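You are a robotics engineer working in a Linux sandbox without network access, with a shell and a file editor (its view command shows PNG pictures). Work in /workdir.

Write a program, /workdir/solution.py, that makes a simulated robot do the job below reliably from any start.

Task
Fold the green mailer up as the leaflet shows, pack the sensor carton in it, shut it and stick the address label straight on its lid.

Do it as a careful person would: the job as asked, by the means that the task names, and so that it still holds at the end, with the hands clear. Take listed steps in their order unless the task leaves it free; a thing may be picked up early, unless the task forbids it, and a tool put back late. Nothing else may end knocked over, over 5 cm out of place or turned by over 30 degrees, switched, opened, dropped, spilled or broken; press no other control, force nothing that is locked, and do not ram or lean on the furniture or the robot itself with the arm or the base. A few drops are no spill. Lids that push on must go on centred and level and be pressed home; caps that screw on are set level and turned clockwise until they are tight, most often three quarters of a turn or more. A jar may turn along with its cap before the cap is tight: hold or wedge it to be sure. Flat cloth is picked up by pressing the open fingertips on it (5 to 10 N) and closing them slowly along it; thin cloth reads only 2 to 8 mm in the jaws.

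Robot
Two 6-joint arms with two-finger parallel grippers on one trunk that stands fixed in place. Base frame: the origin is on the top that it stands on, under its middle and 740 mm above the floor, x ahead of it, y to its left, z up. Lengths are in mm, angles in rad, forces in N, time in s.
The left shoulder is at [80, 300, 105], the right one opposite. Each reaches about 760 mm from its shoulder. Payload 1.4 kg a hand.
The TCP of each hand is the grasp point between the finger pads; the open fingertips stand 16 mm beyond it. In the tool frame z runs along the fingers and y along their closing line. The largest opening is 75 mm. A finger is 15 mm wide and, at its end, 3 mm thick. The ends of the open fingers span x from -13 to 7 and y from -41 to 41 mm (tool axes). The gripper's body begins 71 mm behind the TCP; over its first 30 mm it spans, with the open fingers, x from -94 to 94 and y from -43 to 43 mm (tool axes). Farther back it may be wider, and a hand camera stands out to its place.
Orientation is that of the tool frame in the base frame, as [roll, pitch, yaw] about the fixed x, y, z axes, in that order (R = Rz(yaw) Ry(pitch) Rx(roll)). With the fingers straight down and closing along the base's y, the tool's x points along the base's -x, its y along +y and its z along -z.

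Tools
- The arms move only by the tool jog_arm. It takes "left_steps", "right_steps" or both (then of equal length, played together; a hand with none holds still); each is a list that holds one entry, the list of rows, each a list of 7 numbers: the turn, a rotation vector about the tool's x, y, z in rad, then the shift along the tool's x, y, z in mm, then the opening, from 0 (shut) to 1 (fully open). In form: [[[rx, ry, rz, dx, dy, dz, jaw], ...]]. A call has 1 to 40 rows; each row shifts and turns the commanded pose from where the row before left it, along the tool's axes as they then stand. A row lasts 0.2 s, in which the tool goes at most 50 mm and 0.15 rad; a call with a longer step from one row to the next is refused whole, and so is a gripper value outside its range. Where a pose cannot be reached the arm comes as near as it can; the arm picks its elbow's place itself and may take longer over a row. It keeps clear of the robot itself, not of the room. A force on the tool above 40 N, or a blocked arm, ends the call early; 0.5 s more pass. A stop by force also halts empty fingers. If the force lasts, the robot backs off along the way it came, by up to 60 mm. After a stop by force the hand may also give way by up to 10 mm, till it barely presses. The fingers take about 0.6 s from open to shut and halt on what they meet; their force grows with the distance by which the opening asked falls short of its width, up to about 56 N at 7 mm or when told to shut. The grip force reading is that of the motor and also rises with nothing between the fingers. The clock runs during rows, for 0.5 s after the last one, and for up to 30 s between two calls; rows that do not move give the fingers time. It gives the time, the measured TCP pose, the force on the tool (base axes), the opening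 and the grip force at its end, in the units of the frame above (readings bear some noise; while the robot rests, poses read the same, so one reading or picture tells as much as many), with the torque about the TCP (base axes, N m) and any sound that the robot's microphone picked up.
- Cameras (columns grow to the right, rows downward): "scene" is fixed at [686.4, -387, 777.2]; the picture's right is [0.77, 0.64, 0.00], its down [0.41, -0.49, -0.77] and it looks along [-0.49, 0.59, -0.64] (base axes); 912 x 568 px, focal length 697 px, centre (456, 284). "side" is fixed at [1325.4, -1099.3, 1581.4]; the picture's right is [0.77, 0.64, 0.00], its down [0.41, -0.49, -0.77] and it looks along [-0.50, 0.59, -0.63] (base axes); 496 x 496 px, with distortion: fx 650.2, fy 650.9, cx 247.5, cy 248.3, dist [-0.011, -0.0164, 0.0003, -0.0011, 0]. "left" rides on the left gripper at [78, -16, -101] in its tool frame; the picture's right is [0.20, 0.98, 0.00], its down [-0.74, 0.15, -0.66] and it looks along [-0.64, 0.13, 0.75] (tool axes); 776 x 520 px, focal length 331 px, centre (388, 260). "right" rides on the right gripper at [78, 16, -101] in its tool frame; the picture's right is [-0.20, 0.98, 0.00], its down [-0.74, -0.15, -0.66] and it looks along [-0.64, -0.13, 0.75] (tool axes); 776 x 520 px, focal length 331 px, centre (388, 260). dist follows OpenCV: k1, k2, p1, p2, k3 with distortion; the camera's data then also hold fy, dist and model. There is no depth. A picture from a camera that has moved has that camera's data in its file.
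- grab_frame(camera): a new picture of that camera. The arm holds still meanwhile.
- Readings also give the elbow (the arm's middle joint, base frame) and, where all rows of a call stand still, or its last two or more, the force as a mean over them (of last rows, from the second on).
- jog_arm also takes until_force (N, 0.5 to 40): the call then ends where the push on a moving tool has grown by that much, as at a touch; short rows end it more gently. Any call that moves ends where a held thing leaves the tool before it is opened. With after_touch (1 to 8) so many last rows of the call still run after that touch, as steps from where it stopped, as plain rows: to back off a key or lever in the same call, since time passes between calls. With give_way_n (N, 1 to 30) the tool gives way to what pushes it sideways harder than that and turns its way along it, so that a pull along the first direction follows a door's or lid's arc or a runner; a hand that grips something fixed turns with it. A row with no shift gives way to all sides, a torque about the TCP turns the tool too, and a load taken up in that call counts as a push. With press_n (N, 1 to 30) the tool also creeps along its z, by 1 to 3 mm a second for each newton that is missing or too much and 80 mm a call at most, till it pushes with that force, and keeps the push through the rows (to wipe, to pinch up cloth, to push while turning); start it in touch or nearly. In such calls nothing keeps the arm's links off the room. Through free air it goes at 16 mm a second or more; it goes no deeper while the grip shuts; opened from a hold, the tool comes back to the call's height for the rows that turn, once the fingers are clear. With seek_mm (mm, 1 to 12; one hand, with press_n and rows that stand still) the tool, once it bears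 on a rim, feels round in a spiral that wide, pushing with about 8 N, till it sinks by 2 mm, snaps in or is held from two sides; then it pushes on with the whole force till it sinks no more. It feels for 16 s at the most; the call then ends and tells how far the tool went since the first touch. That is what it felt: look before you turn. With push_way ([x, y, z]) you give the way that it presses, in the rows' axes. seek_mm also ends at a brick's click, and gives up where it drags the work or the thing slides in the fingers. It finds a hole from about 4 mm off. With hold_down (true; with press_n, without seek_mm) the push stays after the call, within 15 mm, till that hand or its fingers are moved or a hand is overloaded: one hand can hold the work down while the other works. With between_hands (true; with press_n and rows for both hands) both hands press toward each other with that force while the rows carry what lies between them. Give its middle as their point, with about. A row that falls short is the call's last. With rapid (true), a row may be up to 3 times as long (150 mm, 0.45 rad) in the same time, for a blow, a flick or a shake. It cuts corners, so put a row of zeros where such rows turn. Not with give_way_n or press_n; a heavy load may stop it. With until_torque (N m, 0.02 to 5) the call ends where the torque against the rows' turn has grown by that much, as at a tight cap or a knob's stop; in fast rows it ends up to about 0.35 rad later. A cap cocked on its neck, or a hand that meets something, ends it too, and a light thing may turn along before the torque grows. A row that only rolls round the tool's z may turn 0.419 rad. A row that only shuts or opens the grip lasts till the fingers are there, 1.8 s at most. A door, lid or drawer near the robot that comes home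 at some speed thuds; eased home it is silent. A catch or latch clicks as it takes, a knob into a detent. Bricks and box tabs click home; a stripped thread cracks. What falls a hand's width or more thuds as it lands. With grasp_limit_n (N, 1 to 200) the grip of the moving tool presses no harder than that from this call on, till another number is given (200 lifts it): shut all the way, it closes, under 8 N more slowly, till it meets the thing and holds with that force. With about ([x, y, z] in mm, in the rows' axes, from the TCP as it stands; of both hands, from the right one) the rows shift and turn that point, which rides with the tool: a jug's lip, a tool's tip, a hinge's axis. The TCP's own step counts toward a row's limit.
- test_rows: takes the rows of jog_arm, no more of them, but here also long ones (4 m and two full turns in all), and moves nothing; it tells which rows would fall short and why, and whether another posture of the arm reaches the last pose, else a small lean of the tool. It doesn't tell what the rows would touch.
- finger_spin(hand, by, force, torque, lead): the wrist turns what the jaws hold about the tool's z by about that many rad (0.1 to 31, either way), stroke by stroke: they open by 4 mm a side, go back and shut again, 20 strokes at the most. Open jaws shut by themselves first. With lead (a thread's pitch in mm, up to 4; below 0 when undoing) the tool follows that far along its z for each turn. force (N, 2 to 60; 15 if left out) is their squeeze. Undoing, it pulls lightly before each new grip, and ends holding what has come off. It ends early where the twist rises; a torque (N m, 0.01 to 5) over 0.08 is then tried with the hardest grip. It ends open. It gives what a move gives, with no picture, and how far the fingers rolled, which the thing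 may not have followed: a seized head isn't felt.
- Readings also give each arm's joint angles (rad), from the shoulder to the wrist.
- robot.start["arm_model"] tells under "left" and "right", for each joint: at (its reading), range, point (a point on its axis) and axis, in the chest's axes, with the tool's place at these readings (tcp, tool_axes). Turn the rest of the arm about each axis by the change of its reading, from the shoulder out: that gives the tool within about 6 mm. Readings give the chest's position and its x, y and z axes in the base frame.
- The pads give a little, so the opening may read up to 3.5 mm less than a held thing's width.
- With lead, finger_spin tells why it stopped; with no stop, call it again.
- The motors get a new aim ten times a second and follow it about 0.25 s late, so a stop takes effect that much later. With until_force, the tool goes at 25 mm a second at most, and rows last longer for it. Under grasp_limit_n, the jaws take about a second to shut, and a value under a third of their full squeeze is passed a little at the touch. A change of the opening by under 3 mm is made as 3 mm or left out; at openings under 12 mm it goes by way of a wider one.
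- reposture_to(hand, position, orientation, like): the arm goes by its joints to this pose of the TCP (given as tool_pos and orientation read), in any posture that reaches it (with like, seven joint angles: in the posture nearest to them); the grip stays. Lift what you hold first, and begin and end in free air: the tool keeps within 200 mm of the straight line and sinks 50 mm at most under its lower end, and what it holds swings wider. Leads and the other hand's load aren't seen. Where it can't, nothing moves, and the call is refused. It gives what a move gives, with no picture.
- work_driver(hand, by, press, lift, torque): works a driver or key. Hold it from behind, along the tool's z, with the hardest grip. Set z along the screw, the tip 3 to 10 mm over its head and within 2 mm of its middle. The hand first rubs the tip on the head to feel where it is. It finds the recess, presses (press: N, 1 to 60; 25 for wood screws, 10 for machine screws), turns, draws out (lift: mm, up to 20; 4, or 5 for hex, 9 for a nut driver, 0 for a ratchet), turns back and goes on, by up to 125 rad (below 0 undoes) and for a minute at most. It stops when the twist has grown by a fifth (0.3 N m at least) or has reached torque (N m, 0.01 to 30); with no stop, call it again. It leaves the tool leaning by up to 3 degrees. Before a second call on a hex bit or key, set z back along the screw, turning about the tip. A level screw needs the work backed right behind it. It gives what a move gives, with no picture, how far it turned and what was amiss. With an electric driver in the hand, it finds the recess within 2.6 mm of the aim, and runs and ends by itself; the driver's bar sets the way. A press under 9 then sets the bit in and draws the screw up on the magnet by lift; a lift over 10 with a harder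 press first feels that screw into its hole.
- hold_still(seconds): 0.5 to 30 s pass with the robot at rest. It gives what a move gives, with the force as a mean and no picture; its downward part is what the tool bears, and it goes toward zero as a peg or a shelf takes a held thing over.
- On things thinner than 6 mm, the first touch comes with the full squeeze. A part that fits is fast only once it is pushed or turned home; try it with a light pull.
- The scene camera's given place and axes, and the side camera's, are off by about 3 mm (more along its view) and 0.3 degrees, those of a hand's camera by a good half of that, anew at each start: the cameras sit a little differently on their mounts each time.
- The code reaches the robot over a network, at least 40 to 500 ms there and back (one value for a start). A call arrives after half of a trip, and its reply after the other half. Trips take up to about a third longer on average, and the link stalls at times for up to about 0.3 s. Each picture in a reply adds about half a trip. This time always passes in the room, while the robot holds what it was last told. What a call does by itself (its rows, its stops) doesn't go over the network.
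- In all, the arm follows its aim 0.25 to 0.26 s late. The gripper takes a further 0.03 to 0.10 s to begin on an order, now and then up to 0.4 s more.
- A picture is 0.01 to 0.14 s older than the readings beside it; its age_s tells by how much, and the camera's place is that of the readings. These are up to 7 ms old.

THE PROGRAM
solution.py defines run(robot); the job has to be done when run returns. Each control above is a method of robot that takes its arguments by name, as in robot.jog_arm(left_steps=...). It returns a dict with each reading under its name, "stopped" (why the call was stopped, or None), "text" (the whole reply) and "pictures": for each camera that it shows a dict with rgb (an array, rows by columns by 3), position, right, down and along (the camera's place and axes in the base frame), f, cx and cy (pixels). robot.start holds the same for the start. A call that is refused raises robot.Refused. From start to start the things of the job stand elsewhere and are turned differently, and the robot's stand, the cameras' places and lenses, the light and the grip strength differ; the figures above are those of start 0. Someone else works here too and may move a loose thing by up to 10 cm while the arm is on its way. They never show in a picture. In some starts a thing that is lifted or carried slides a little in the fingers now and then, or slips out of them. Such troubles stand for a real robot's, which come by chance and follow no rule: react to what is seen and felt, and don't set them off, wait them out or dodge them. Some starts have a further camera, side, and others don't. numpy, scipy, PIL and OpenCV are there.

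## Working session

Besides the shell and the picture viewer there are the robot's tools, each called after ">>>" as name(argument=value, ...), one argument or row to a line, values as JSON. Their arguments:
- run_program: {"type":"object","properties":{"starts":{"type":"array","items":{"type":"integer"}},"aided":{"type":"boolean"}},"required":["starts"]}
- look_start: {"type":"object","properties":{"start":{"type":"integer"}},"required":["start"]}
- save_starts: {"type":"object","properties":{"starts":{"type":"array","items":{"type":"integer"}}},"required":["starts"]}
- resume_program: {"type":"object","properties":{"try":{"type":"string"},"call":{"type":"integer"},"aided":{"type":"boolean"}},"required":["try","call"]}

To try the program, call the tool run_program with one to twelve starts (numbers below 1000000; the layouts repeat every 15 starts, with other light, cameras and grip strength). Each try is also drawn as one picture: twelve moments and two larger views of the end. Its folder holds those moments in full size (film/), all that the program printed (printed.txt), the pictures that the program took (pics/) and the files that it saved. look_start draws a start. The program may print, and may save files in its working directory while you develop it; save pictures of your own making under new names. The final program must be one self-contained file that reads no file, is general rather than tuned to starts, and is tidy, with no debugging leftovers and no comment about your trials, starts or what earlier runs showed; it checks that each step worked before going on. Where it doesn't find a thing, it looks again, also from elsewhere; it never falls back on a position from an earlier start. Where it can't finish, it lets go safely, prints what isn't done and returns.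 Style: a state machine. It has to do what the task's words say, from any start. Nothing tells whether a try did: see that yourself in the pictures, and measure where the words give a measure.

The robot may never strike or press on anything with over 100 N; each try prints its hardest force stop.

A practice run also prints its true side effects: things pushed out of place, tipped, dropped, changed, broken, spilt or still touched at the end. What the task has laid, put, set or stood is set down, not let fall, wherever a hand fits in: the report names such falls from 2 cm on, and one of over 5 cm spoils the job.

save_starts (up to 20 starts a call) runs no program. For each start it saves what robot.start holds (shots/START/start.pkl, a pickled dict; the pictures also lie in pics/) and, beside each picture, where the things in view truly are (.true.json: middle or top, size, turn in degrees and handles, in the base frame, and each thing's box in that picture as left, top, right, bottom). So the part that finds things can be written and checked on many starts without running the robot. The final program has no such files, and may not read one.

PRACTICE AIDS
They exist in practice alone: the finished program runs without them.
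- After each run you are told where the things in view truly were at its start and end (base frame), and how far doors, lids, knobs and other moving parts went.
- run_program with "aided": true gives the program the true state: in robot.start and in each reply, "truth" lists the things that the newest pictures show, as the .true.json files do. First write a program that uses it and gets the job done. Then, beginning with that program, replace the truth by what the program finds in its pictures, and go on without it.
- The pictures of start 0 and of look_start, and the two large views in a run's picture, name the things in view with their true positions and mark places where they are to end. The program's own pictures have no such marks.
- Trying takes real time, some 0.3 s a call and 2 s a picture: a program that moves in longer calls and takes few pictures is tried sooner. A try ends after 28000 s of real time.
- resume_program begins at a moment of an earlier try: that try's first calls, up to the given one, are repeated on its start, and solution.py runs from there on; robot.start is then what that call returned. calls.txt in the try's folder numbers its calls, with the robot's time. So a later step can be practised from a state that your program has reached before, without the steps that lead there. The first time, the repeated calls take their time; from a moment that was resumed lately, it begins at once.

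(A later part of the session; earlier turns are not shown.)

```bash
cd /workdir; cat src/f_label.py src/g_job.py
```

```text
from e_pack import *


# ---------------------------------------------------------------- the label

JUTS = 27   # mm of the label that are clear of the feeder
PINCH = 14  # mm from its end at which the fingertips take it
SAG = 6     # degrees by which it hangs from them
ON_LID = frame((1, 20, 60))
LABEL_ON_LID = apply(ON_LID, cuboid((-50, 50), (-36, 36), (0, 4)))


class Labeller(Packer):
    """Ways to take the label from its feeder and to stick it on the lid."""

    def note_label(self, place):
        self.label = level(place, place[3])
        self.things["feeder"] = apply(self.label, block(*FEEDER))

    def pinching_label(self, label, lean, free, bend, rise, gap=0.0, back=0.0):
        """`free` mm of the label, up to the fingertips, rise from its plane; the fingers slope by `bend`."""
        along = vec(-cos(lean), sin(lean), 0)
        R = rot(Y, -bend) @ np.array([cross(Z, along), Z, along]).T
        point = (LABEL[0] / 2 - PINCH - free) * X + free * vec(cos(rise), 0, sin(rise))
        return Step(label @ placed(point, R, TIP - Y * gap / 2 + back * Z), gap, touch=["lid"])

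    def peeling_steps(self, lean, bend):
        """The lower finger bends the jutting end up, so that the hand can come from above."""
        slope = vec(cos(bend), 0, sin(bend))

        def under(rise, gap, slack=0.0, back=0.0):
            step = self.pinching_label(self.label, lean, 0, bend, 0, gap, back)
            end = (JUTS - 3) * vec(cos(rise) - 1, 0, sin(rise)) + PINCH * (X - slope) + slack * cross(Y, slope)
            step.pose = frame(self.label[:3, :3] @ end) @ step.pose
            return step

        return [under(0, 58, 9, 50), under(0, 58, 9), under(0, 48), under(bend / 3, 30), under(0.7 * bend, 16),
                under(0.7 * bend, 0),
                *(self.pinching_label(self.label, lean, free, bend, bend) for free in (40, 80, 130))]

    def laying_steps(self, lean, amiss=np.zeros(3), bend=40):
        """The free end goes down first. `amiss` is how far the label sits from where the hand means it to be."""
        goal = self.tracker.base() @ ON_LID @ inv(level(amiss))
        steps = [self.pinching_label(frame(height * Z) @ goal, lean, free, bend, rise) for height, free, rise
                 in ((80, 80, bend), (22, 80, bend), (0, 80, bend), (0, 78, 0.7 * bend), (0, 70, 0.45 * bend),
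                     (0, 42, 0.42 * bend))]
        return steps + [self.pinching_label(goal, lean, 42, bend, 0.42 * bend, 14, back) for back in (0, 45)]

    def peel(self):
        options = [(-abs(lean - 30) / 5 - abs(bend - 60) / 5, LEFT, (lean, bend))
                   for lean, bend in product((20, 30, 40), (50, 60, 70))]
        _, (lean, bend) = self.choose(
            "take the label", lambda lean, bend: self.peeling_steps(lean, bend) + self.laying_steps(lean), options)
        steps = self.peeling_steps(lean, bend)
        self.travel(LEFT, steps[0].pose, steps[0].gap)
        self.trim(LEFT, steps[0])
        view = self.view(LEFT)
        self.tracker.hide_robot(view)
        place, sure = find_label(view)
        self.trace("before", LEFT, (place, sure, self.label[:3, 3]))
        if sure and np.linalg.norm(place[:2] - self.label[:2, 3]) > 15:
            self.note_label(place)
            raise Failed("the label is not where it was")
        self.move(LEFT, steps[1:2], 10)
        self.trim(LEFT, steps[1])
        self.trace("under", LEFT, (lean, bend))
        self.move(LEFT, steps[2:5], 4)
        self.move(LEFT, steps[5:6], 4, grasp_limit_n=30)
        self.move(LEFT, steps[6:], 8)
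        self.trace("peeled", LEFT)
        self.lean = lean

    def dab(self, aim, spot, height, push=0.0):
        goal = self.tracker.base() @ ON_LID
        point = apply(goal, (*spot, height + 3 * cos(aim[1])))
        return Step(placed(point, goal[:3, :3] @ aimed(*aim), TIP), 0, -push * Z, touch=["lid"])

    def dabs(self, aim, spot, push):
        return [self.dab(aim, spot, *load) for load in ((9, 0), (-2, 2), (-2, 2), (0, push), (0, push), (0, 2), (9, 0))]

    def held_label(self):
        held = self.pose(LEFT) @ inv(self.pinching_label(np.eye(4), self.lean, 0, 0, 0).pose)
        return held @ turn_about((LABEL[0] / 2 - PINCH) * X, Y, -SAG)

    def offer_label(self):
        """Hold the label over its place. Gives the shift and turn by which the right hand sees it miss that;
        None if it isn't held."""
        steps = self.laying_steps(self.lean)
        self.park(RIGHT)
        self.travel(LEFT, steps[0].pose)
        self.move(LEFT, steps[1:2])
        self.trim(LEFT, steps[1])
        held = self.held_label()
        self.things["label"] = apply(held, block((-57, -40, -6), (47, 40, 6)))
        poses = self.viewpoints(RIGHT, held[:3, 3], (180, 270), 42, 14, 68)
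        for pose, *_ in sorted(poses, key=lambda entry: entry[2] @ (held[:3, 2] + 1.5 * Z))[:8:2]:
            with suppress(Crowded):
                self.travel(RIGHT, pose)
                self.look(RIGHT)
                goal, held, view = self.tracker.base() @ ON_LID, self.held_label(), self.views[0]
                self.tracker.hide_robot(view)
                amiss, sure = fit_label(view, lambda numbers: goal @ level(numbers) @ inv(goal) @ held, 70)
                self.trace("label", LEFT, (amiss, sure))
                if sure:
                    return amiss
        return None

    def label_on_lid(self):
        """The shift and turn of the label from its place on the lid; None if it isn't seen there."""
        self.riders["label"] = LABEL_ON_LID
        for _ in range(3):
            for view in self.view_from_above(apply(self.tracker.base(), ON_LID[:3, 3]), (190, 250)):
                self.tracker.update([view])
                self.tracker.hide_robot(view)
                amiss, sure = fit_label(view, lambda numbers: self.tracker.base() @ ON_LID @ level(numbers), LABEL[0])
                self.trace("on lid", None, (amiss, sure))
                if sure:
                    return amiss
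        return None

    def lay(self, amiss):
        """The left hand rolls the label onto the lid; the right one pins it there while the left lets go."""
        steps = self.laying_steps(self.lean, amiss)

        def pinning(*aim):
            waiting, pressing = self.dab(aim, (-30, 30), 70), self.dab(aim, (-12, 6), 0)
            waiting.beside, pressing.beside = steps[1], steps[5]
            pressing.touch += ["label"]
            return [waiting, pressing]

        options = [(-abs(heading + 60) / 10, RIGHT, (heading, pitch, roll))
                   for heading, pitch, roll in product((-45, -60, -75), (50, 60), (-135, -115, -155))]
        _, aim = self.choose("pin the label", pinning, options)
        self.travel(RIGHT, pinning(*aim)[0].pose)
        del self.things["label"]
        self.move(LEFT, steps[1:2], 6)
        self.trim(LEFT, steps[1])
        self.move(LEFT, steps[2:6], 4)
        self.trace("laid", LEFT)
        self.move(RIGHT, [self.dab(aim, (-12, 6), 30)])
        self.trim(RIGHT, self.dab(aim, (-12, 6), 30))
        self.move(RIGHT, self.dabs(aim, (-12, 6), 10)[:4], 8)
        self.move(LEFT, steps[6:7] * 3 + steps[7:], 4)
        self.trace("let go", LEFT)
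        self.move(RIGHT, [self.dab(aim, (-12, 6), 0), self.dab(aim, (-12, 6), 40)], 8)
        self.riders["label"] = LABEL_ON_LID

    def rub_down(self):
        """Press the label on, spot by spot from its middle outward."""
        spots = list(product((0, -20, 20, -39, 39), (0, -21, 21)))
        options = [(pitch / 5, hand, (180 + WINGS[hand][1] * heading, pitch, WINGS[hand][1] * roll))
                   for hand, heading, pitch, roll in product(HANDS, (0, 30), (85, 70), (180, 135, -135))]
        hand, aim = self.approach("press the label on", lambda *aim: [
            self.dab(aim, (0, 0), 45), *(self.dab(aim, spot, 0) for spot in spots[::4])], options)
        self.trim(hand, self.dab(aim, (0, 0), 45))
        self.move(hand, [step for spot in spots for step in self.dabs(aim, spot, 7)] + [self.dab(aim, (0, 0), 60)], 12)
        self.trace("rubbed", hand)
        self.expect(shift=3)
from f_label import *
from collections import Counter


# ---------------------------------------------------------------- the job

MOST_VISITS = 18    # to one state
MOST_FAILURES = 4   # in one state


class Job(Labeller):
    """The state machine. A state checks how things stand, does one step and names the state that comes next."""

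    def survey(self):
        """find the table's edge, the mailer, the carton and the label"""
        self.views = [self.view("scene")]
        if self.tracker.search_blank(self.views[0]) < 0.35 or not self.tracker.update(self.views):
            raise Failed("did not find the mailer")
        sightings = []
        for what, finder, note in (("the carton", find_carton, self.note_carton),
                                   ("the label", find_label, self.note_label)):
            place, view = self.seek(what, finder, self.views)
            note(place)
            sightings.append((view, finder, note))
        self.floor = 0.0
        views = self.calibrate(LEFT, 4) + self.calibrate(RIGHT, 3) + self.views[-1:]
        self.table_edge = find_table_edge(map(self.tracker.prepare, views))
        for view, finder, note in sightings:
            self.tracker.locate(view)
            place, sure = finder(view)
            if sure:
                note(place)
        return self.lift_front

    def lift_front(self):
        """lift the front wall"""
        if self.tracker.angle("front") > 31:
            return self.turn_round
        places = [across for across in (0, -25, 25, -45, 45) if 16 < self.overhang(across) < 46]
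        if places:
            self.pinch_up(places)
        else:
            self.slide((30 - self.overhang(0)) * X)
        return self.lift_front

    def turn_round(self):
        """turn the mailer's front toward the robot"""
        goal = self.aside(1, 30)
        goal[0] = np.clip(240, goal[0] - 50, goal[0] - 42)
        if self.stands_at(goal, (30, 50, 18)):
            return self.stand_front
        self.drag(goal)
        return self.turn_round

    def stand_front(self):
        """fold the front wall"""
        if self.tracker.angle("front") > 76:
            return self.lift_back
        self.fold_front(142, self.aside(1, 30) - 18 * X)
        return self.stand_front

    def held_for(self, side, aside=0):
        """Whether the other hand holds the mailer for work on this side; if not, it takes hold."""
        holder = WORKER[-side]
        if holder in self.holding:
            return True
        self.take(holder, self.aside(side, aside))
        return False

    def lift_back(self):
        """lift the back wall"""
        self.release()
        if self.tracker.angle("back") > 28:
            return self.stand_back
        place = self.aside(1, 30) - 18 * X
        if self.stands_at(place, (13, 30, 7)):
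            self.pin_down(LEFT)
            self.raise_back(RIGHT, 85)
        else:
            self.take(LEFT, place)
        return self.lift_back

    def stand_back(self):
        """fold the back wall"""
        if self.tracker.angle("back") > 70:
            return self.fold_ears
        if self.held_for(1, 30):
            self.fold_back(RIGHT, 160)
        return self.stand_back

    def fold_ears(self):
        """fold the ears in"""
        for side, ear in product(SIDES, ("back ear", "front ear")):
            if self.tracker.angle((ear, side)) < 55:
                if self.held_for(side):
                    self.fold_ear((ear, side), 148)
                return self.fold_ears
        return self.lock_sides

    def lock_sides(self):
        """roll the side walls over and click them home"""
        for side in (-1, 1):
            if ("inner", side) not in self.tracker.fixed:
                if min(self.tracker.angle((ear, side)) for ear in ("back ear", "front ear")) < 45:
                    return self.fold_ears
                if self.tracker.angle(("outer", side)) < 18:
                    self.tip_over(side, 52)
                elif self.held_for(side):
                    if self.tracker.angle("back") < 86 and ("inner", -side) not in self.tracker.fixed:
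                        self.fold_back(WORKER[side], 94)
                    self.roll_side(side)
                return self.lock_sides
        self.expect({"front": 89, "back": 90}, 1, 0)
        self.tracker.fixed |= {"front", "back"}
        return self.pack_carton

    def pack_carton(self):
        """pack the carton"""
        if self.holding:
            self.carry_to(self.station(0))
        place, _ = self.seek("the carton", find_carton, self.views)
        if (np.abs(apply(inv(self.tracker.base()), (*place[:2], 0))[:2]) < 30).all():
            return self.fold_flaps
        self.riders.clear()
        self.note_carton(place)
        if not self.stands_at(self.station(0), (25, 25, 12)):
            self.take(LEFT, self.station(0))
        else:
            self.pack()
        return self.pack_carton

    def fold_flaps(self):
        """fold the lid's flaps and lead them in"""
        self.crease_wings(RIGHT)
        self.lean_lid(LEFT)
        self.shut_lid(RIGHT, self.fold_tuck(RIGHT))
        return self.press_home

    def press_home(self):
        """press the lid home"""
        if self.tracker.angle("lid") > 80 and self.tracker.angle("tuck") > 75:
            self.expect(SHUT, 0.5, 2)
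            self.tracker.fixed |= set(SHUT)
            return self.take_label
        self.press_lid()
        if self.tracker.angle("lid") <= 80:
            raise Failed("the lid sprang up again")
        return self.press_home

    def take_label(self):
        """take the label from its feeder"""
        self.note_label(self.seek("the label", find_label, self.view_from_above(self.label[:3, 3], (170, 230)))[0])
        self.peel()
        return self.stick_label

    def stick_label(self):
        """stick the label on the lid"""
        amiss = self.offer_label() if self.gap(LEFT) < 5 else None
        if amiss is not None:
            self.lay(amiss)
            return self.press_label
        self.things.pop("label", None)
        return self.take_label if self.label_on_lid() is None else self.press_label

    def press_label(self):
        """press the label on"""
        self.rub_down()
        return self.check_label

    def check_label(self):
        """find the label straight on the lid"""
        amiss = self.label_on_lid()
        if amiss is None or (np.abs(amiss) > (12, 25, 10)).any():
            raise Failed("the label is not in its place")
        return self.clear_hands

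    def clear_hands(self):
        """take the hands away"""
        self.withdraw()

    def withdraw(self):
        """Let go of everything and park the arms."""
        for hand in HANDS:
            if hand not in self.holding and Obstacles(self, hand).room(*self.where(hand)) < 12:
                self.draw_off(hand, max(24, self.gap(hand)), 45)
        self.release()
        for hand in HANDS * 2:
            with suppress(Failed):
                self.park(hand)

    def recover(self):
        """Get clear and see anew how things stand."""
        self.things.pop("label", None)
        self.withdraw()
        self.tracker.loosen("base", [12, 12, 6])
        for name in set(CREASES) - self.tracker.fixed:
            self.tracker.loosen(name, 8 if abs(self.tracker.angle(name)) > 5 else 1)
        for hand in HANDS:
            with suppress(Failed):
                self.calibrate(hand, 1)

    def work(self):
        state, visits, failures = self.survey, Counter(), Counter()
        while state:
            self.trace_state(state)
            visits[state.__name__] += 1
            if visits[state.__name__] > MOST_VISITS or failures[state.__name__] >= MOST_FAILURES:
                self.withdraw()
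                print("Not done: could not %s, nor do what comes after that." % state.__doc__)
                return
            try:
                state = state()
            except (Failed, self.robot.Refused) as trouble:
                print("Trying again to %s: %s." % (state.__doc__, trouble))
                failures[state.__name__] += 1
                self.recover()
        print("Done.")


def run(robot):
    Job(robot).work()
```

```bash
cd /workdir; ls runs | tail -15; ls runs/064_start123; cat runs/064_start123/printed.txt | tail -40; tail -30 runs/064_start123/calls.txt | cut -c1-220
```

```text
061_start99
062_start110
063_start110
064_start120
064_start121
064_start122
064_start123
064_start124
064_start125
064_start126
064_start127
064_start128
064_start131
064_start133
064_start134
calls.txt
cks.pkl
film
film.png
log.pkl
pics
printed.txt
solution.py
trace.txt
Trying again to press the label on: the controller broke the call off; the robot may have moved.
 Traceback (most recent call last):
 Traceback (most recent call last):

452 1053.7 s jog_arm
453 1054.1 s grab_frame
454 1058.8 s jog_arm
455 1059.8 s jog_arm
456 1060.1 s grab_frame
457 1063.0 s jog_arm
458 1064.1 s jog_arm
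459 1065.1 s jog_arm
460 1067.3 s jog_arm
461 1068.7 s jog_arm
462 1073.1 s jog_arm
463 1079.4 s jog_arm
464 1081.0 s jog_arm
465 1082.0 s jog_arm
466 1083.1 s jog_arm
467 1084.4 s test_rows
468 1088.3 s jog_arm
469 1088.6 s grab_frame
470 1089.1 s grab_frame
471 1091.1 s test_rows
472 1097.4 s jog_arm
473 1098.4 s jog_arm
474 1099.5 s jog_arm
475 1104.1 s jog_arm
476 1105.7 s jog_arm
477 1108.8 s jog_arm
478 1112.8 s jog_arm
479 1115.8 s jog_arm
480 1116.4 s test_rows
481 1123.0 s test_rows
```

```bash
cd /workdir; cat dev/exp.py dev/dj.py; cat dev/sm.sh dev/tr.sh; cat solution.py
```

```text
from dj import *
def run(robot): auto(robot,'061_start110')
from h import *
import d_fold,e_pack,f_label,g_job,traceback,copy,builtins
from g_job import *
class Prox(Proxy):
    def __getattr__(s,n):
        f=Proxy.__getattr__(s,n)
        def g(**a):
            r=f(**a)
            if n=='grab_frame': s.log[-1]['pic']={k:v for k,v in s.log[-1]['pic'].items() if k!='rgb'}
            return r
        return g
def rel(p,name):
    t=p.truth.get(name)
    if not t: return ''
    b=p.base(); return f"{name.split()[1]} {apply(inv(level(b)),t['centre'])} yaw {(t['yaw']-b[2]+180)%360-180:.0f} tilt {t['tilt']} z {t.get('foot_top_z')}"
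class Dev:
    resume=None; stop=None
    def trace(s,tag,h=None,d=None):
        if d is not None: tag+=' '+''.join(str(d).replace('np.float64','').replace('array','').replace('np.','').replace('.,',',').split())[:70]
        if h: T=inv(s.tracker.base())@s.pose(h); print(f"  {tag} {h[0]} {apply(T,TIP)} F{vec(*s.readings[h+'_contact_force']).round()} gap {s.gap(h):.1f}/{s.readings[h+'_gripper_force']:.0f}",end=' ')
        else: print(' ',tag,end=' ')
        if s.robot.dry or not s.robot.truth: print()
        elif tag in('rolled','shut','light','down') and s.holding and h!=next(iter(s.holding)) and 'front' not in s.tracker.fixed:
            A=s.robot.angles(); k=1 if h==RIGHT else -1
            print(*[f'{n}={A[m]:.1f}' for n,m in (('o',('outer',k)),('t',('top',k)),('i',('inner',k)),('BA','back'))],'c%d'%s.robot.calls)
        else: s.robot.ang()
    def trace_state(s,state):
        p=s.robot; name=state.__name__
        if s.resume: return
        print(f"== {name} call {p.calls} t {s.readings['t']:.0f} cpu {time.process_time():.0f}",*([rel(p,'sensor carton')] if name in('pack_carton','fold_flaps','clear_hands') and p.truth else []),*([rel(p,'address label')] if name in('press_label','check_label','clear_hands') and p.truth else []),flush=True)
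        if not p.dry:
            d={k:v for k,v in s.__dict__.items() if k not in('robot','readings','arms','views','cks','stop','resume')}
            s.cks[p.calls]=pickle.dumps(dict(d=d,state=name,model=p.start['arm_model'],truth=p.truth,r={k:v for k,v in s.readings.items() if k!='pictures'}))
        if name==s.stop: raise Stop()
    def survey(s):
        """find the table's edge, the mailer, the carton and the label"""
        if s.resume: name,s.resume=s.resume,None; return getattr(s,name)
        r=super().survey(); T=s.robot.truth
        if T and not s.robot.dry: print('  edge',s.table_edge,'carton err',s.carton[:2]-T['sensor carton']['centre'][:2],'label err',s.label[:2,3]-T['address label']['centre'][:2] if 'address label' in T else '?')
        return r
    def seek(s,what,finder,views):
        k=len(s.robot.log); place,v=super().seek(what,finder,views); t=s.robot.truth.get({'the carton':'sensor carton','the label':'address label'}[what])
        print('  found',what,v.camera,'pics',k,len(s.robot.log),place,'true',t and (t['centre'],t['yaw'])); return place,v
    def look(s,*hands,**kw):
        p=s.robot; k=len(p.log); before=pickle.dumps((s.tracker.x,s.tracker.P,s.tracker.fixed,{**s.things},{**s.riders},kw)); t0=time.process_time()
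        try: super().look(*hands,**kw)
        finally:
            p.log[k]['before']=before; p.log[k]['n']=len(hands)+1; m=s.tracker.matched; out=''
            if p.truth:
                e={n:s.tracker.angle(n)-a for n,a in p.angles().items() if not(n in s.tracker.fixed and n[0] in('top','inner'))}; d=s.tracker['base']-p.base(); d[2]=(d[2]+180)%360-180
                out=' '.join([f'err {d}',*[f'{ab(n)}{x:+.0f}' for n,x in e.items() if abs(x)>2.5],*[f'[{ab(n)}={s.tracker.angle(n):.0f}]' for n in CREASES if n not in e and n not in s.tracker.fixed and abs(s.tracker.angle(n))>2.5]])+(' BAD' if np.abs(d).max()>7 or max(map(abs,e.values()),default=0)>9 else '')
            else: out=f"{s.tracker['base']} "+' '.join(f'{ab(n)}={s.tracker.angle(n):.0f}' for n in CREASES if n not in s.tracker.fixed and abs(s.tracker.angle(n))>2.5)
            print('   look',k,''.join(c[0] for c in hands),f'{m[:,1].sum()}/{len(m)} {time.process_time()-t0:.0f}s',out,flush=True)
    def choose(s,what,steps_of,options):
        try: return super().choose(what,steps_of,options)
        except Failed:
            import prim; prim.explain(s,steps_of,options); raise
class Stop(Exception): pass
class J(Dev,Job): pass
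def checkpoints(run): return {k:pickle.loads(v) for k,v in pickle.load(open(glob.glob(f'/workdir/runs/{run}*/cks.pkl')[0],'rb')).items()}
def restore(robot,run,call,cls):
    k=checkpoints(run)[call]
    if getattr(robot,'dry',0) is True: robot.load(k['r'],k['model'],k['d']['aim'])
    p=Prox(robot,k['model'],call); p.truth={**k['truth'],**({} if p.dry else p.truth)}; p.start={**k['r'],**p.start}; p.r=p.start
    c=cls(p); c.__dict__.update(k['d']); c.tracker.arms=c.arms; c.resume=k['state']; return c
def main(robot,resume=None,stop=None,cls=J,go=None):
    c=restore(robot,*resume,cls) if resume else cls(Prox(robot)); c.cks={}; c.stop=stop; out=sys.stdout
    if not c.robot.dry: sys.stdout=open('trace.txt','w',buffering=1)
    try: go(c) if go else c.work()
    except Stop: pass
    except Exception: traceback.print_exc(file=sys.stdout)
    finally:
        sys.stdout=out; c.robot.save()
        if not c.robot.dry: pickle.dump(c.cks,open('cks.pkl','wb')); print(*[l for l in open('trace.txt') if l.startswith(('Done','Not done','Trying','Traceback'))][-4:])
def auto(robot,*runs,**kw):
    """fresh run, or resume from the checkpoint of one of these runs that matches robot.start"""
    st=robot.start
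    if st['t']<1: return main(robot,**kw)
    def d(k): return abs(k['r']['t']-st['t'])/200+sum(np.abs(np.array(k['r'][h+'_joint angles'])-st[h+'_joint angles']).sum() for h in HANDS)
    e,run,call=min((d(k),run,call) for run in runs for call,k in checkpoints(run).items())
    print('resumes',run,call,round(e,3)); main(robot,resume=(run,call),**kw)
#!/bin/bash
# summary of a batch
for d in $(ls -d /workdir/runs/$1_start*); do echo "${d##*start} $(grep '^==' $d/trace.txt | tail -1 | sed 's/  */ /g' | cut -c4-125)"; grep -E '^(Trying|Not|Traceback)' $d/trace.txt | cut -c1-130 | uniq -c | sed 's/  */ /g'; done
#!/bin/bash
# tr.sh 056_1 [from call] [lines] [drop pattern]
f=/workdir/runs/${1/_/_start}/trace.txt
awk -v c=${2:-0} '/^== /{if($4>=c)on=1} on' $f | sed -e 's/np.float64//g' -e 's/\([0-9]\)\.[0-9]\{4,\}/\1/g' -e 's/  */ /g' -e 's/\[ /[/g' -e 's/\([0-9]\)\.\([] ]\)/\1\2/g' -e 's/ t [0-9]* cpu [0-9]*//' -e 's/\([0-9]\)\.[0-9]/\1/g' -e 's/-0\([] ]\)/0\1/g' -e 's/ 0 c[0-9]*$//' | grep -Pv "^ look \d+ \w* ?\d+/\d+ \ds err \[[-0-9 ]*\]( \[\S*\])*$|${4:-^ around|^ take|^ gripped}" | cut -c1-170 | head -${3:-60}
import sys; sys.path.insert(0,'/workdir/dev')
import exp
def run(robot): exp.run(robot)
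```

```bash
cd /workdir; for s in 120 121 122 123 124 131 134; do echo "== $s"; ls -la --time-style=full-iso runs/064_start$s/pics | awk '{print $7,$9}' | grep png | tail -14 | sed 's/\.[0-9]* / /' | tr '\n' ';'; echo; done; tail -50 runs/064_start123/trace.txt | cut -c1-200
```

```text
== 120
00:00:00 421_scene.png;00:00:00 447_right.png;00:00:00 448_scene.png;00:00:00 452_left.png;00:00:00 456_left.png;00:00:00 468_right.png;00:00:00 469_scene.png;00:00:00 489_left.png;00:00:00 490_scene.png;00:00:00 493_right.png;00:00:00 494_scene.png;00:00:00 497_left.png;00:00:00 498_scene.png;00:00:00 510_right.png;
== 121
00:00:00 403_scene.png;00:00:00 416_right.png;00:00:00 417_scene.png;00:00:00 421_right.png;00:00:00 422_scene.png;00:00:00 450_right.png;00:00:00 451_scene.png;00:00:00 455_left.png;00:00:00 458_left.png;00:00:00 470_right.png;00:00:00 472_scene.png;00:00:00 487_right.png;00:00:00 488_scene.png;00:00:00 497_right.png;
== 122
00:00:00 428_scene.png;00:00:00 456_right.png;00:00:00 457_scene.png;00:00:00 461_left.png;00:00:00 463_left.png;00:00:00 474_right.png;00:00:00 475_scene.png;00:00:00 498_left.png;00:00:00 499_scene.png;00:00:00 502_right.png;00:00:00 503_scene.png;00:00:00 505_right.png;00:00:00 506_scene.png;00:00:00 514_right.png;
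== 123
00:00:00 427_left.png;00:00:00 428_scene.png;00:00:00 431_right.png;00:00:00 432_scene.png;00:00:00 445_right.png;00:00:00 446_scene.png;00:00:00 450_right.png;00:00:00 451_scene.png;00:00:00 478_right.png;00:00:00 479_scene.png;00:00:00 483_left.png;00:00:00 486_left.png;00:00:00 499_right.png;00:00:00 500_scene.png;
== 124
00:00:00 408_scene.png;00:00:00 421_right.png;00:00:00 422_scene.png;00:00:00 425_right.png;00:00:00 426_scene.png;00:00:00 454_right.png;00:00:00 455_scene.png;00:00:00 459_left.png;00:00:00 462_left.png;00:00:00 475_right.png;00:00:00 476_scene.png;00:00:00 492_right.png;00:00:00 493_scene.png;00:00:00 502_right.png;
== 131
00:00:00 447_left.png;00:00:00 448_scene.png;00:00:00 451_right.png;00:00:00 452_scene.png;00:00:00 465_right.png;00:00:00 466_scene.png;00:00:00 470_right.png;00:00:00 471_scene.png;00:00:00 497_right.png;00:00:00 498_scene.png;00:00:00 502_left.png;00:00:00 505_left.png;00:00:00 516_right.png;00:00:00 517_scene.png;
== 134
00:00:00 423_scene.png;00:00:00 436_right.png;00:00:00 437_scene.png;00:00:00 441_right.png;00:00:00 442_scene.png;00:00:00 470_right.png;00:00:00 471_scene.png;00:00:00 475_left.png;00:00:00 477_left.png;00:00:00 488_right.png;00:00:00 489_scene.png;00:00:00 502_left.png;00:00:00 503_scene.png;00:00:00 515_right.png;
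    if self.play({hand: aims}, 48, 0.148):
       ~~~~~~~~~^^^^^^^^^^^^^^^^^^^^^^^^^
  File "/workdir/src/c_motion.py", line 254, in play
    self.take_in(self.robot.jog_arm(**call, **options))
                 ~~~~~~~~~~~~~~~~~~^^^^^^^^^^^^^^^^^^^
  File "/workdir/dev/dj.py", line 8, in g
    r=f(**a)
  File "/workdir/dev/h.py", line 19, in f
    r=getattr(s.robot,n)(**a); s.calls+=1; s.note(r)
           ~~~~~~~~~~~~^^
Refused: the controller broke the call off; the robot may have moved

During handling of the above exception, another exception occurred:

Traceback (most recent call last):
  File "/workdir/dev/dj.py", line 69, in main
    try: go(c) if go else c.work()
                          ~~~~~~^^
  File "/workdir/src/g_job.py", line 216, in work
    self.recover()
    ~~~~~~~~~~~~^^
  File "/workdir/src/g_job.py", line 194, in recover
    self.withdraw()
    ~~~~~~~~~~~~~^^
  File "/workdir/src/g_job.py", line 189, in withdraw
    self.park(hand)
    ~~~~~~~~~^^^^^^
  File "/workdir/src/c_motion.py", line 347, in park
    self.travel(hand, PARKING[hand])
    ~~~~~~~~~~~^^^^^^^^^^^^^^^^^^^^^
  File "/workdir/src/c_motion.py", line 336, in travel
    if self.play({hand: aims}, 48, 0.148):
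       ~~~~~~~~~^^^^^^^^^^^^^^^^^^^^^^^^^
  File "/workdir/src/c_motion.py", line 254, in play
    self.take_in(self.robot.jog_arm(**call, **options))
                 ~~~~~~~~~~~~~~~~~~^^^^^^^^^^^^^^^^^^^
  File "/workdir/dev/dj.py", line 8, in g
    r=f(**a)
  File "/workdir/dev/h.py", line 19, in f
    r=getattr(s.robot,n)(**a); s.calls+=1; s.note(r)
Refused: the controller broke the call off; the robot may have moved
```

```bash
cd /workdir; cat dev/h.py; nproc; free -g
```

```text
"""development harness: logging proxy, checkpoints, truth"""
import sys,os,pickle,glob,json,time
sys.path.insert(0,'/workdir/src')
from c_motion import *
np.set_printoptions(precision=1,suppress=True,linewidth=200)
TN={'front wall':'front','back wall':'back','lid':'lid','tuck flap':'tuck'}
for s_,w in ((1,'right'),(-1,'left')):
    TN.update({w+' front ear':('front ear',s_),w+' back ear':('back ear',s_),w+' outer wall':('outer',s_),w+' wall top':('top',s_),w+' inner wall':('inner',s_),w+' lid wing':('wing',s_)})
def ab(n): return n[:2].upper() if isinstance(n,str) else ''.join(w[0] for w in n[0].split())+'+-'[n[1]<0]
class Proxy:
    def __init__(s,robot,model=None,calls=0):
        s.robot=robot; s.start=dict(robot.start); s.calls=calls; s.log=[]; s.truth={}; s.Refused=getattr(robot,'Refused',Exception); s.r=s.start; s.dry=getattr(robot,'dry',False) is True; s.tag=''
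        if model: s.start['arm_model']=model
        s.note(s.start)
    def note(s,r):
        for t in r.get('truth') or []: s.truth[t['name'].replace('green mailer','').strip()]=t
    def __getattr__(s,n):
        def f(**a):
            r=getattr(s.robot,n)(**a); s.calls+=1; s.note(r)
            if n=='grab_frame': s.log.append(dict(tag=s.tag,cam=a['camera'],pic=r['pictures'][a['camera']],r={k:v for k,v in s.r.items() if k not in('pictures','text')},truth=list(s.truth.values()),call=s.calls))
            elif n!='test_rows':
                s.r=r; x=[l for l in r['text'].split('\n') if l and not l.startswith(('t:','left_','right_','chest','left joints','right joints','stops so far'))]
                if x or r['stopped']: print('  TEXT',s.calls,r['stopped'],[l[:160] for l in x if l!=r['stopped']])
            return r
        return f
    def save(s):
        if not s.dry: pickle.dump(s.log,open('log.pkl','wb'))
    def angles(s): return {TN[n]:t['now'] for n,t in s.truth.items() if n in TN}
    def base(s): t=s.truth['']; return vec(t['centre'][0],t['centre'][1],(t['yaw']-90+180)%360-180)
    def done(s,n):
        A=s.angles(); ok=lambda k:A.get(('outer',k),0)>88 and A.get(('top',k),0)+A.get(('inner',k),0)>176
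        return (ok(1) and ok(-1)) if n in('front','back') else not isinstance(n,str) and n[0]!='wing' and ok(n[1])
    def ang(s,*tag):
        print(*tag,' '.join(f"{ab(n)}={a:.0f}" for n,a in s.angles().items() if abs(a)>1.5 and not s.done(n)),'|',s.base(),s.truth['']['tilt'],'c%d'%s.calls,flush=True)
def adopt(c):
    """put the truth into the tracker"""
    p=c.robot; t=c.tracker
    if p.dry and getattr(c,'adopted',0): return
    c.adopted=1; b=p.base(); d=b-t['base']; d[2]=(d[2]+180)%360-180
    if abs(d[2])>90: b[2]+=180; d[2]=(d[2]+360)%360-180
    if np.abs(d).max()>1.5: t.reset('base',b,[1,1,.6])
    for n,a in p.angles().items(): t.reset(n,a,1 if abs(a)>1 else .2)
def see(c,*cams,tag=''):
    c.robot.tag=tag
    for cam in cams:
        v=c.view(cam)
        if not c.robot.dry: m=sum(c.tracker.update(v,3).values()); c.robot.log[-1]['tracker']=(c.tracker.x.copy(),c.tracker.P.copy()); print('  see',cam[0],m,end='')
    print()
def checkpoint(c,name):
    p=c.robot
    if p.dry: return
    d={k:v for k,v in c.__dict__.items() if k not in('robot','readings','arms','tracker')}
    pickle.dump(dict(d=d,x=c.tracker.x,P=c.tracker.P,calls=p.calls,model=p.start['arm_model'],truth=p.truth,r={k:v for k,v in c.readings.items() if k!='pictures'}),open(f'ck_{name}.pkl','wb')); print('CHECKPOINT',name,p.calls)
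def begin(robot,ck=None,start=None,calls=0,cls=None):
    cls=cls or Cell
    if ck:
        k=pickle.load(open(glob.glob('/workdir/runs/%s*/ck_%s.pkl'%ck)[0],'rb'))
        if getattr(robot,'dry',0) is True: robot.load(k['r'],k['model'],k['d']['aim'])
        p=Proxy(robot,k['model'],k['calls']); p.truth={**k['truth'],**({} if p.dry else p.truth)}; p.start={**k['r'],**p.start}; p.r=p.start
        c=cls(p); c.__dict__.update(k['d']); c.tracker.x,c.tracker.P=k['x'],k['P']; return c,p
    p=Proxy(robot,pickle.load(open(f'/workdir/shots/{start%15}/start.pkl','rb'))['arm_model'] if start is not None else None,calls); return cls(p),p
def show(c,h,tag='',pt=TIP):
    T=inv(c.tracker.base())@c.pose(h); print(' ',tag,h[0],apply(T,pt),'z',T[:3,2].round(2).tolist(),'F',vec(*c.readings[h+'_contact_force']),'gap',c.gap(h),'grip',c.readings[h+'_gripper_force'])
2
               total        used        free      shared  buff/cache   available
Mem:               3           0           3           0           0           3
Swap:              0           0           0
```

```bash
cd /workdir; for s in 120 121 122 123 124 125 126 127 128 131 133 134; do echo "== $s"; awk '/^== stick_label/{on=1} on' runs/064_start$s/trace.txt | grep -E '^==|laid|let go|rubbed|label |Trying|TEXT|on lid' | sed -e 's/  */ /g' -e 's/|.*//' | cut -c1-150 | head -12; done 2>&1 | head -130
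```

```text
== 120
== stick_label call 433 t 896 cpu 109
 label (([3.8,6.,-2.5]),True_) l [ 16.5 19.5 133.4] F[-0. -0. -0.] gap 0.4/31 w+=89 LI=91 w-=89 TU=88 
 laid l [25.9 17. 74.6] F[ 0. -0. 0.] gap 0.4/31 w+=89 LI=91 w-=89 TU=88 
 let go l [ 53.6 -2.4 103.1] F[ 0. 0. -1.] gap 14.4/0 w+=89 LI=91 w-=89 TU=89 
== press_label call 451 t 936 cpu 113 label [ 0.3 20. 59. ] yaw 92 tilt 2 z [57.0, 61.0]
Trying again to press the label on: the controller broke the call off; the robot may have moved.
== press_label call 463 t 969 cpu 119 label [ 0.3 20. 59. ] yaw 92 tilt 2 z [57.0, 61.0]
 press the label on (150,70,-180) l [ 4.9 21.9 105.3] F[-1. 3. -2.] gap 0.0/43 w+=89 LI=91 w-=89 TU=88 
 rubbed l [ -2.1 17.2 124.1] F[-0. 1. -0.] gap 0.0/43 w+=89 LI=91 w-=89 TU=88 
== check_label call 475 t 1027 cpu 121 label [ 0.3 20. 59. ] yaw 92 tilt 2 z [57.0, 61.0]
 on lid (([-3.8,0.,2.2]),True_) w+=89 LI=91 w-=89 TU=88 
== clear_hands call 478 t 1036 cpu 123 carton [-1.1 -3. 19. ] yaw -89 tilt 0 z [3.0, 35.0] label [ 0.3 20. 59. ] yaw 92 tilt 2 z [57.0, 61.0]
== 121
== stick_label call 432 t 1018 cpu 103
 label (([1.2,2.2,-1.5]),True_) l [ 15. 20. 131.2] F[1. 1. 0.] gap 0.3/19 w+=89 LI=91 w-=89 TU=89 
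 laid l [30.3 19.4 74.8] F[ 1. -1. 0.] gap 0.3/19 w+=89 LI=91 w-=89 TU=89 
 let go l [ 56.8 -2.1 102.3] F[ 1. 0. -0.] gap 14.4/0 w+=89 LI=91 w-=89 TU=89 
== press_label call 451 t 1061 cpu 105 label [ 3.3 20.1 61. ] yaw 91 tilt 2 z [58.0, 63.0]
 press the label on (180,85,-135) r [ -0.5 20.4 103.6] F[ 1. 1. -0.] gap 0.0/45 w+=89 LI=91 w-=89 TU=89 
 rubbed r [ 3. 19.6 122.2] F[-1. -0. 0.] gap 0.0/45 w+=89 LI=91 w-=89 TU=88 
== check_label call 463 t 1124 cpu 107 label [ 3.3 20.1 59. ] yaw 91 tilt 2 z [57.0, 61.0]
 on lid (([-0.2,0.8,0.8]),True_) w+=89 LI=91 w-=89 TU=88 
== clear_hands call 465 t 1126 cpu 109 carton [-2.9 -4.1 19. ] yaw -91 tilt 0 z [3.0, 35.0] label [ 3.3 20.1 59. ] yaw 91 tilt 2 z [57.0, 61.0]
== 122
== stick_label call 439 t 919 cpu 97
 label (([5.,3.8,-1.2]),True_) l [ 15.8 20.3 132.4] F[-1. 0. 0.] gap 0.3/28 LI=91 w+=89 TU=90 w-=89 
 laid l [24.8 17.5 77.6] F[-0. 1. -0.] gap 0.3/28 LI=91 w+=89 TU=90 w-=89 
 let go l [ 48.5 -3.7 104.3] F[ 0. -1. 0.] gap 14.5/0 LI=91 w+=89 TU=90 w-=88 
== press_label call 458 t 961 cpu 101 label [ 0.3 20. 59. ] yaw 91 tilt 2 z [57.0, 61.0]
Trying again to press the label on: the controller broke the call off; the robot may have moved.
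 TEXT 461 None ["left hand out of reach, approached as far as the arm can: row 5 (row 5: the arm would meet the robot's body; short by 18.0 mm and 0.0
== press_label call 472 t 993 cpu 107 label [ 0.3 20. 59. ] yaw 91 tilt 2 z [57.0, 61.0]
 press the label on (210,85,-135) r [ -0.3 21.4 101.4] F[-1. -1. -0.] gap 0.0/16 LI=91 w+=89 TU=90 w-=88 
 rubbed r [ 3.4 19. 121. ] F[-1. -0. -2.] gap 0.0/18 LI=91 w+=89 TU=90 w-=88 
== check_label call 481 t 1040 cpu 108 label [ 0.3 20. 59. ] yaw 91 tilt 2 z [57.0, 61.0]
 on lid (([-2.5,-0.5,0.2]),True_) LI=91 w+=89 TU=90 w-=88 
== 123
== stick_label call 462 t 1073 cpu 108
 label (([1,4,-3.]),True_) l [ 16.5 20.7 132.4] F[ 1. -0. 0.] gap 0.3/43 w+=89 LI=91 TU=88 w-=89 
 laid l [30.2 18.7 75. ] F[-0. -0. 1.] gap 0.3/43 w+=89 LI=91 TU=88 w-=89 
 let go l [ 56.6 -0.6 103.7] F[ 1. -0. -0.] gap 14.3/0 w+=89 LI=91 TU=89 w-=89 
== press_label call 479 t 1116 cpu 111 label [ 5.6 21.1 59. ] yaw 92 tilt 2 z [57.0, 61.0]
Trying again to press the label on: the controller broke the call off; the robot may have moved.
 hand, aim = self.approach("press the label on", lambda *aim: [
== 124
== stick_label call 443 t 922 cpu 96
 label (([0,5,-1.]),True_) l [ 16. 19.9 133.7] F[-0. 0. 0.] gap 0.3/36 w+=89 LI=91 w-=89 TU=88 
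 laid l [32.4 15.9 73. ] F[-1. -1. -0.] gap 0.3/37 w+=89 LI=91 w-=89 TU=88 
 let go l [ 58.9 -5.2 100.7] F[ 1. 0. -0.] gap 14.3/0 w+=89 LI=91 w-=89 TU=88 
== press_label call 462 t 961 cpu 98 label [ 6.3 21.2 59. ] yaw 91 tilt 2 z [56.0, 61.0]
 press the label on (180,85,-135) r [ -0.1 21.4 101. ] F[-1. 0. -1.] gap 0.0/15 w+=89 LI=91 w-=89 TU=88 
 rubbed r [ 2.9 19.6 123.8] F[-2. -1. -0.] gap 0.0/15 w+=89 LI=91 w-=89 TU=88 
== check_label call 474 t 1021 cpu 100 label [ 6.3 21.2 59. ] yaw 91 tilt 2 z [56.0, 61.0]
 on lid (([1.8,1.8,0.8]),True_) w+=89 LI=91 w-=89 TU=88 
== clear_hands call 476 t 1023 cpu 102 carton [-7. -1.2 19. ] yaw -91 tilt 0 z [3.0, 35.0] label [ 6.3 21.2 59. ] yaw 91 tilt 2 z [56.0, 61.0]
== 125
== stick_label call 434 t 909 cpu 102
 label (([-3.8,3.8,0.]),True_) l [ 15.2 18.6 132.1] F[-1. -0. 0.] gap 0.3/43 w+=89 LI=91 TU=88 w-=89 
 laid l [34.5 16.7 79.5] F[ 1. -1. 1.] gap 0.3/43 w+=89 LI=91 TU=88 w-=89 
 let go l [ 54.1 -10.7 103.7] F[ 0. -2. -0.] gap 14.3/0 w+=89 LI=91 TU=88 w-=89 
== press_label call 452 t 952 cpu 105 label [ 3.1 18.2 59. ] yaw 90 tilt 2 z [57.0, 61.0]
 press the label on (180,70,135) l [ 3.5 21. 107. ] F[-1. 2. -1.] gap 0.0/11 w+=89 LI=91 TU=88 w-=89 
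 rubbed l [ 1.1 19.2 120.5] F[-1. 0. -1.] gap 0.0/11 w+=89 LI=91 TU=88 w-=89 
== check_label call 464 t 1010 cpu 106 label [ 3.1 18.2 59. ] yaw 90 tilt 2 z [57.0, 61.0]
 on lid (([-1.2,-2.5,0.]),True_) w+=89 LI=91 TU=88 w-=89 
== clear_hands call 467 t 1020 cpu 107 carton [-4. -0.2 19. ] yaw -90 tilt 0 z [3.0, 35.0] label [ 3.1 18.2 59. ] yaw 90 tilt 2 z [57.0, 61.0]
== 126
== stick_label call 435 t 937 cpu 105
 label (([-0.8,4.5,0.]),True_) l [ 15.8 19. 132.5] F[ 0. -0. 1.] gap 0.5/2 w+=89 LI=91 w-=89 TU=88 
 laid l [29.8 16.8 77.4] F[-1. 0. 0.] gap 0.5/2 w+=89 LI=91 w-=89 TU=88 
 let go l [ 53. -11.6 104. ] F[ 0. -0. 0.] gap 13.5/0 w+=89 LI=91 w-=89 TU=88 
== press_label call 453 t 979 cpu 108 label [ 1. 21. 59.] yaw 90 tilt 2 z [57.0, 61.0]
 press the label on (180,70,135) l [ 2.3 18.9 106.2] F[ 0. -1. 0.] gap 0.0/44 w+=89 LI=91 w-=89 TU=88 
 rubbed l [ 0.4 22.1 126. ] F[-0. 1. -0.] gap 0.0/44 w+=89 LI=91 w-=89 TU=88 
== check_label call 466 t 1038 cpu 109 label [ 0. 21. 59.] yaw 90 tilt 2 z [57.0, 61.0]
 on lid (([-2.2,0.5,0.5]),True_) w+=89 LI=91 w-=89 TU=88 
== clear_hands call 469 t 1048 cpu 111 carton [-2. 0. 19.] yaw -90 tilt 0 z [3.0, 35.0] label [ 0. 21. 59.] yaw 90 tilt 2 z [57.0, 61.0]
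== 127
== stick_label call 408 t 902 cpu 91
 label (([5.5,2.,-1.]),True_) l [ 15. 19.9 131.5] F[ 0. -1. 0.] gap 0.5/15 LI=83 w+=89 TU=95 w-=89 
 laid l [22.3 19. 79.9] F[ 1. -0. 1.] gap 0.5/15 LI=83 w+=89 TU=95 w-=89 
 let go l [ 49.1 -2.1 101.8] F[-0. -0. 0.] gap 14.5/0 LI=91 w+=89 TU=91 w-=89 
== press_label call 428 t 943 cpu 93 label [ 1. 20. 60.] yaw 91 tilt 2 z [58.0, 62.0]
 press the label on (210,85,-135) r [ -0.3 23.7 103.1] F[-0. -0. 0.] gap 0.0/39 LI=91 w+=89 TU=91 w-=89 
 rubbed r [ 3.6 19.3 121.3] F[-1. -2. -0.] gap 0.0/40 LI=91 w+=89 TU=91 w-=89 
== check_label call 441 t 1004 cpu 95 label [ 1. 20. 59.] yaw 91 tilt 2 z [57.0, 61.0]
 on lid (([-4.2,-0.5,1.]),True_) LI=91 w+=89 TU=91 w-=89 
== clear_hands call 443 t 1005 cpu 96 carton [-8. 0. 19.] yaw -91 tilt 0 z [3.0, 35.0] label [ 1. 20. 59.] yaw 91 tilt 2 z [57.0, 61.0]
== 128
== stick_label call 427 t 1013 cpu 94
 label (([3.5,2.8,-1.2]),True_) l [ 18.3 18.9 133.2] F[-0. -0. 1.] gap 0.3/54 w+=89 LI=91 TU=88 w-=89 
 laid l [26.6 18.6 75.6] F[-0. -1. -1.] gap 0.3/54 w+=89 LI=91 TU=88 w-=89 
 let go l [ 52.8 -2.1 103.2] F[-0. -0. -1.] gap 14.2/0 w+=89 LI=91 TU=88 w-=89 
== press_label call 444 t 1057 cpu 97 label [ 1. 21. 59.] yaw 91 tilt 2 z [57.0, 61.0]
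 press the label on (180,70,135) l [ 2.8 19.4 106.5] F[-2. 2. -1.] gap 0.0/41 w+=89 LI=91 TU=88 w-=89 
 rubbed l [ 0.4 21.9 121.6] F[ 1. -1. -0.] gap 0.0/42 w+=89 LI=91 TU=88 w-=89 
== check_label call 456 t 1122 cpu 99 label [ 1. 20. 59.] yaw 91 tilt 2 z [57.0, 61.0]
 on lid (([-2.8,0.2,1.]),True_) w+=89 LI=91 TU=88 w-=89 
== clear_hands call 459 t 1132 cpu 101 carton [-5. -8. 19.] yaw -90 tilt 0 z [3.0, 35.0] label [ 1. 20. 59.] yaw 91 tilt 2 z [57.0, 61.0]
== 131
== stick_label call 482 t 1018 cpu 110
 label (([2.2,1.,-1.8]),True_) l [ 15.9 18.8 132.7] F[-0. -0. 1.] gap 0.5/32 w+=89 LI=91 w-=89 TU=91 
 laid l [28.6 20.5 75.5] F[-1. -0. 0.] gap 0.5/32 w+=89 LI=91 w-=89 TU=91 
 let go l [ 54.4 1.4 102.4] F[0. 0. 1.] gap 14.5/0 w+=89 LI=91 w-=89 TU=90 
== press_label call 499 t 1057 cpu 113 label [ 3.2 22.1 59. ] yaw 92 tilt 2 z [57.0, 61.0]
Trying again to press the label on: the controller broke the call off; the robot may have moved.
 TEXT 502 None ['left hand out of reach, approached as far as the arm can: row 9 (row 9: joint 3 at its end (1 is at the shoulder); short by 18.0 mm a
 hand, aim = self.approach("press the label on", lambda *aim: [
== 133
== stick_label call 470 t 971 cpu 112
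 label (([0.8,4.8,-1.8]),True_) l [ 16.6 19. 132.6] F[0. 0. 1.] gap 0.4/19 w+=89 LI=91 TU=88 w-=89 
 laid l [29.2 16.8 75.6] F[ 0. 1. -0.] gap 0.4/19 w+=89 LI=91 TU=88 w-=89 
 let go l [ 54.8 -3. 103.9] F[-0. -1. 0.] gap 14.4/0 w+=89 LI=91 TU=88 w-=89 
== press_label call 488 t 1010 cpu 115 label [-0.3 19. 59. ] yaw 91 tilt 2 z [57.0, 61.0]
 press the label on (150,70,-180) l [ 1.9 20.3 109.9] F[ 0. -1. 2.] gap 0.0/21 w+=89 LI=91 TU=88 w-=89 
 rubbed l [ 0.4 18.6 119.5] F[-1. 0. -1.] gap 0.0/20 w+=89 LI=91 TU=88 w-=89 
== check_label call 501 t 1065 cpu 116 label [-0.3 19. 59. ] yaw 91 tilt 2 z [57.0, 61.0]
 on lid (([-3.5,-1.5,1.5]),True_) w+=89 LI=91 TU=88 w-=89 
== clear_hands call 504 t 1074 cpu 119 carton [ 0. -0. 19.] yaw -89 tilt 0 z [3.0, 35.0] label [-0.3 19. 59. ] yaw 91 tilt 2 z [57.0, 61.0]
== 134
== stick_label call 454 t 925 cpu 91
 label (([4.8,1.2,-3.]),True_) l [ 16.5 19.6 133. ] F[-0. 0. 0.] gap 0.2/35 w+=89 LI=91 TU=88 w-=89 
 laid l [26.2 22.6 74.8] F[1. 1. 1.] gap 0.2/35 w+=89 LI=91 TU=88 w-=89 
 let go l [ 50.8 1.2 102.2] F[ 0. -1. -0.] gap 14.4/0 w+=89 LI=91 TU=88 w-=89 
== press_label call 470 t 965 cpu 94 label [ 4.4 23.9 59. ] yaw 92 tilt 2 z [57.0, 62.0]
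 press the label on (150,70,-180) l [ 2.3 20.8 108.4] F[0. 1. 0.] gap 0.0/40 w+=89 LI=91 TU=88 w-=89 
 rubbed l [ 1. 19.1 119.7] F[-2. 1. -1.] gap 0.0/40 w+=89 LI=91 TU=88 w-=89 
== check_label call 483 t 1022 cpu 96 label [ 4.4 22.9 59. ] yaw 92 tilt 2 z [57.0, 61.0]
 on lid (([-0.8,3.5,3.]),True_) w+=89 LI=91 TU=88 w-=89 
```

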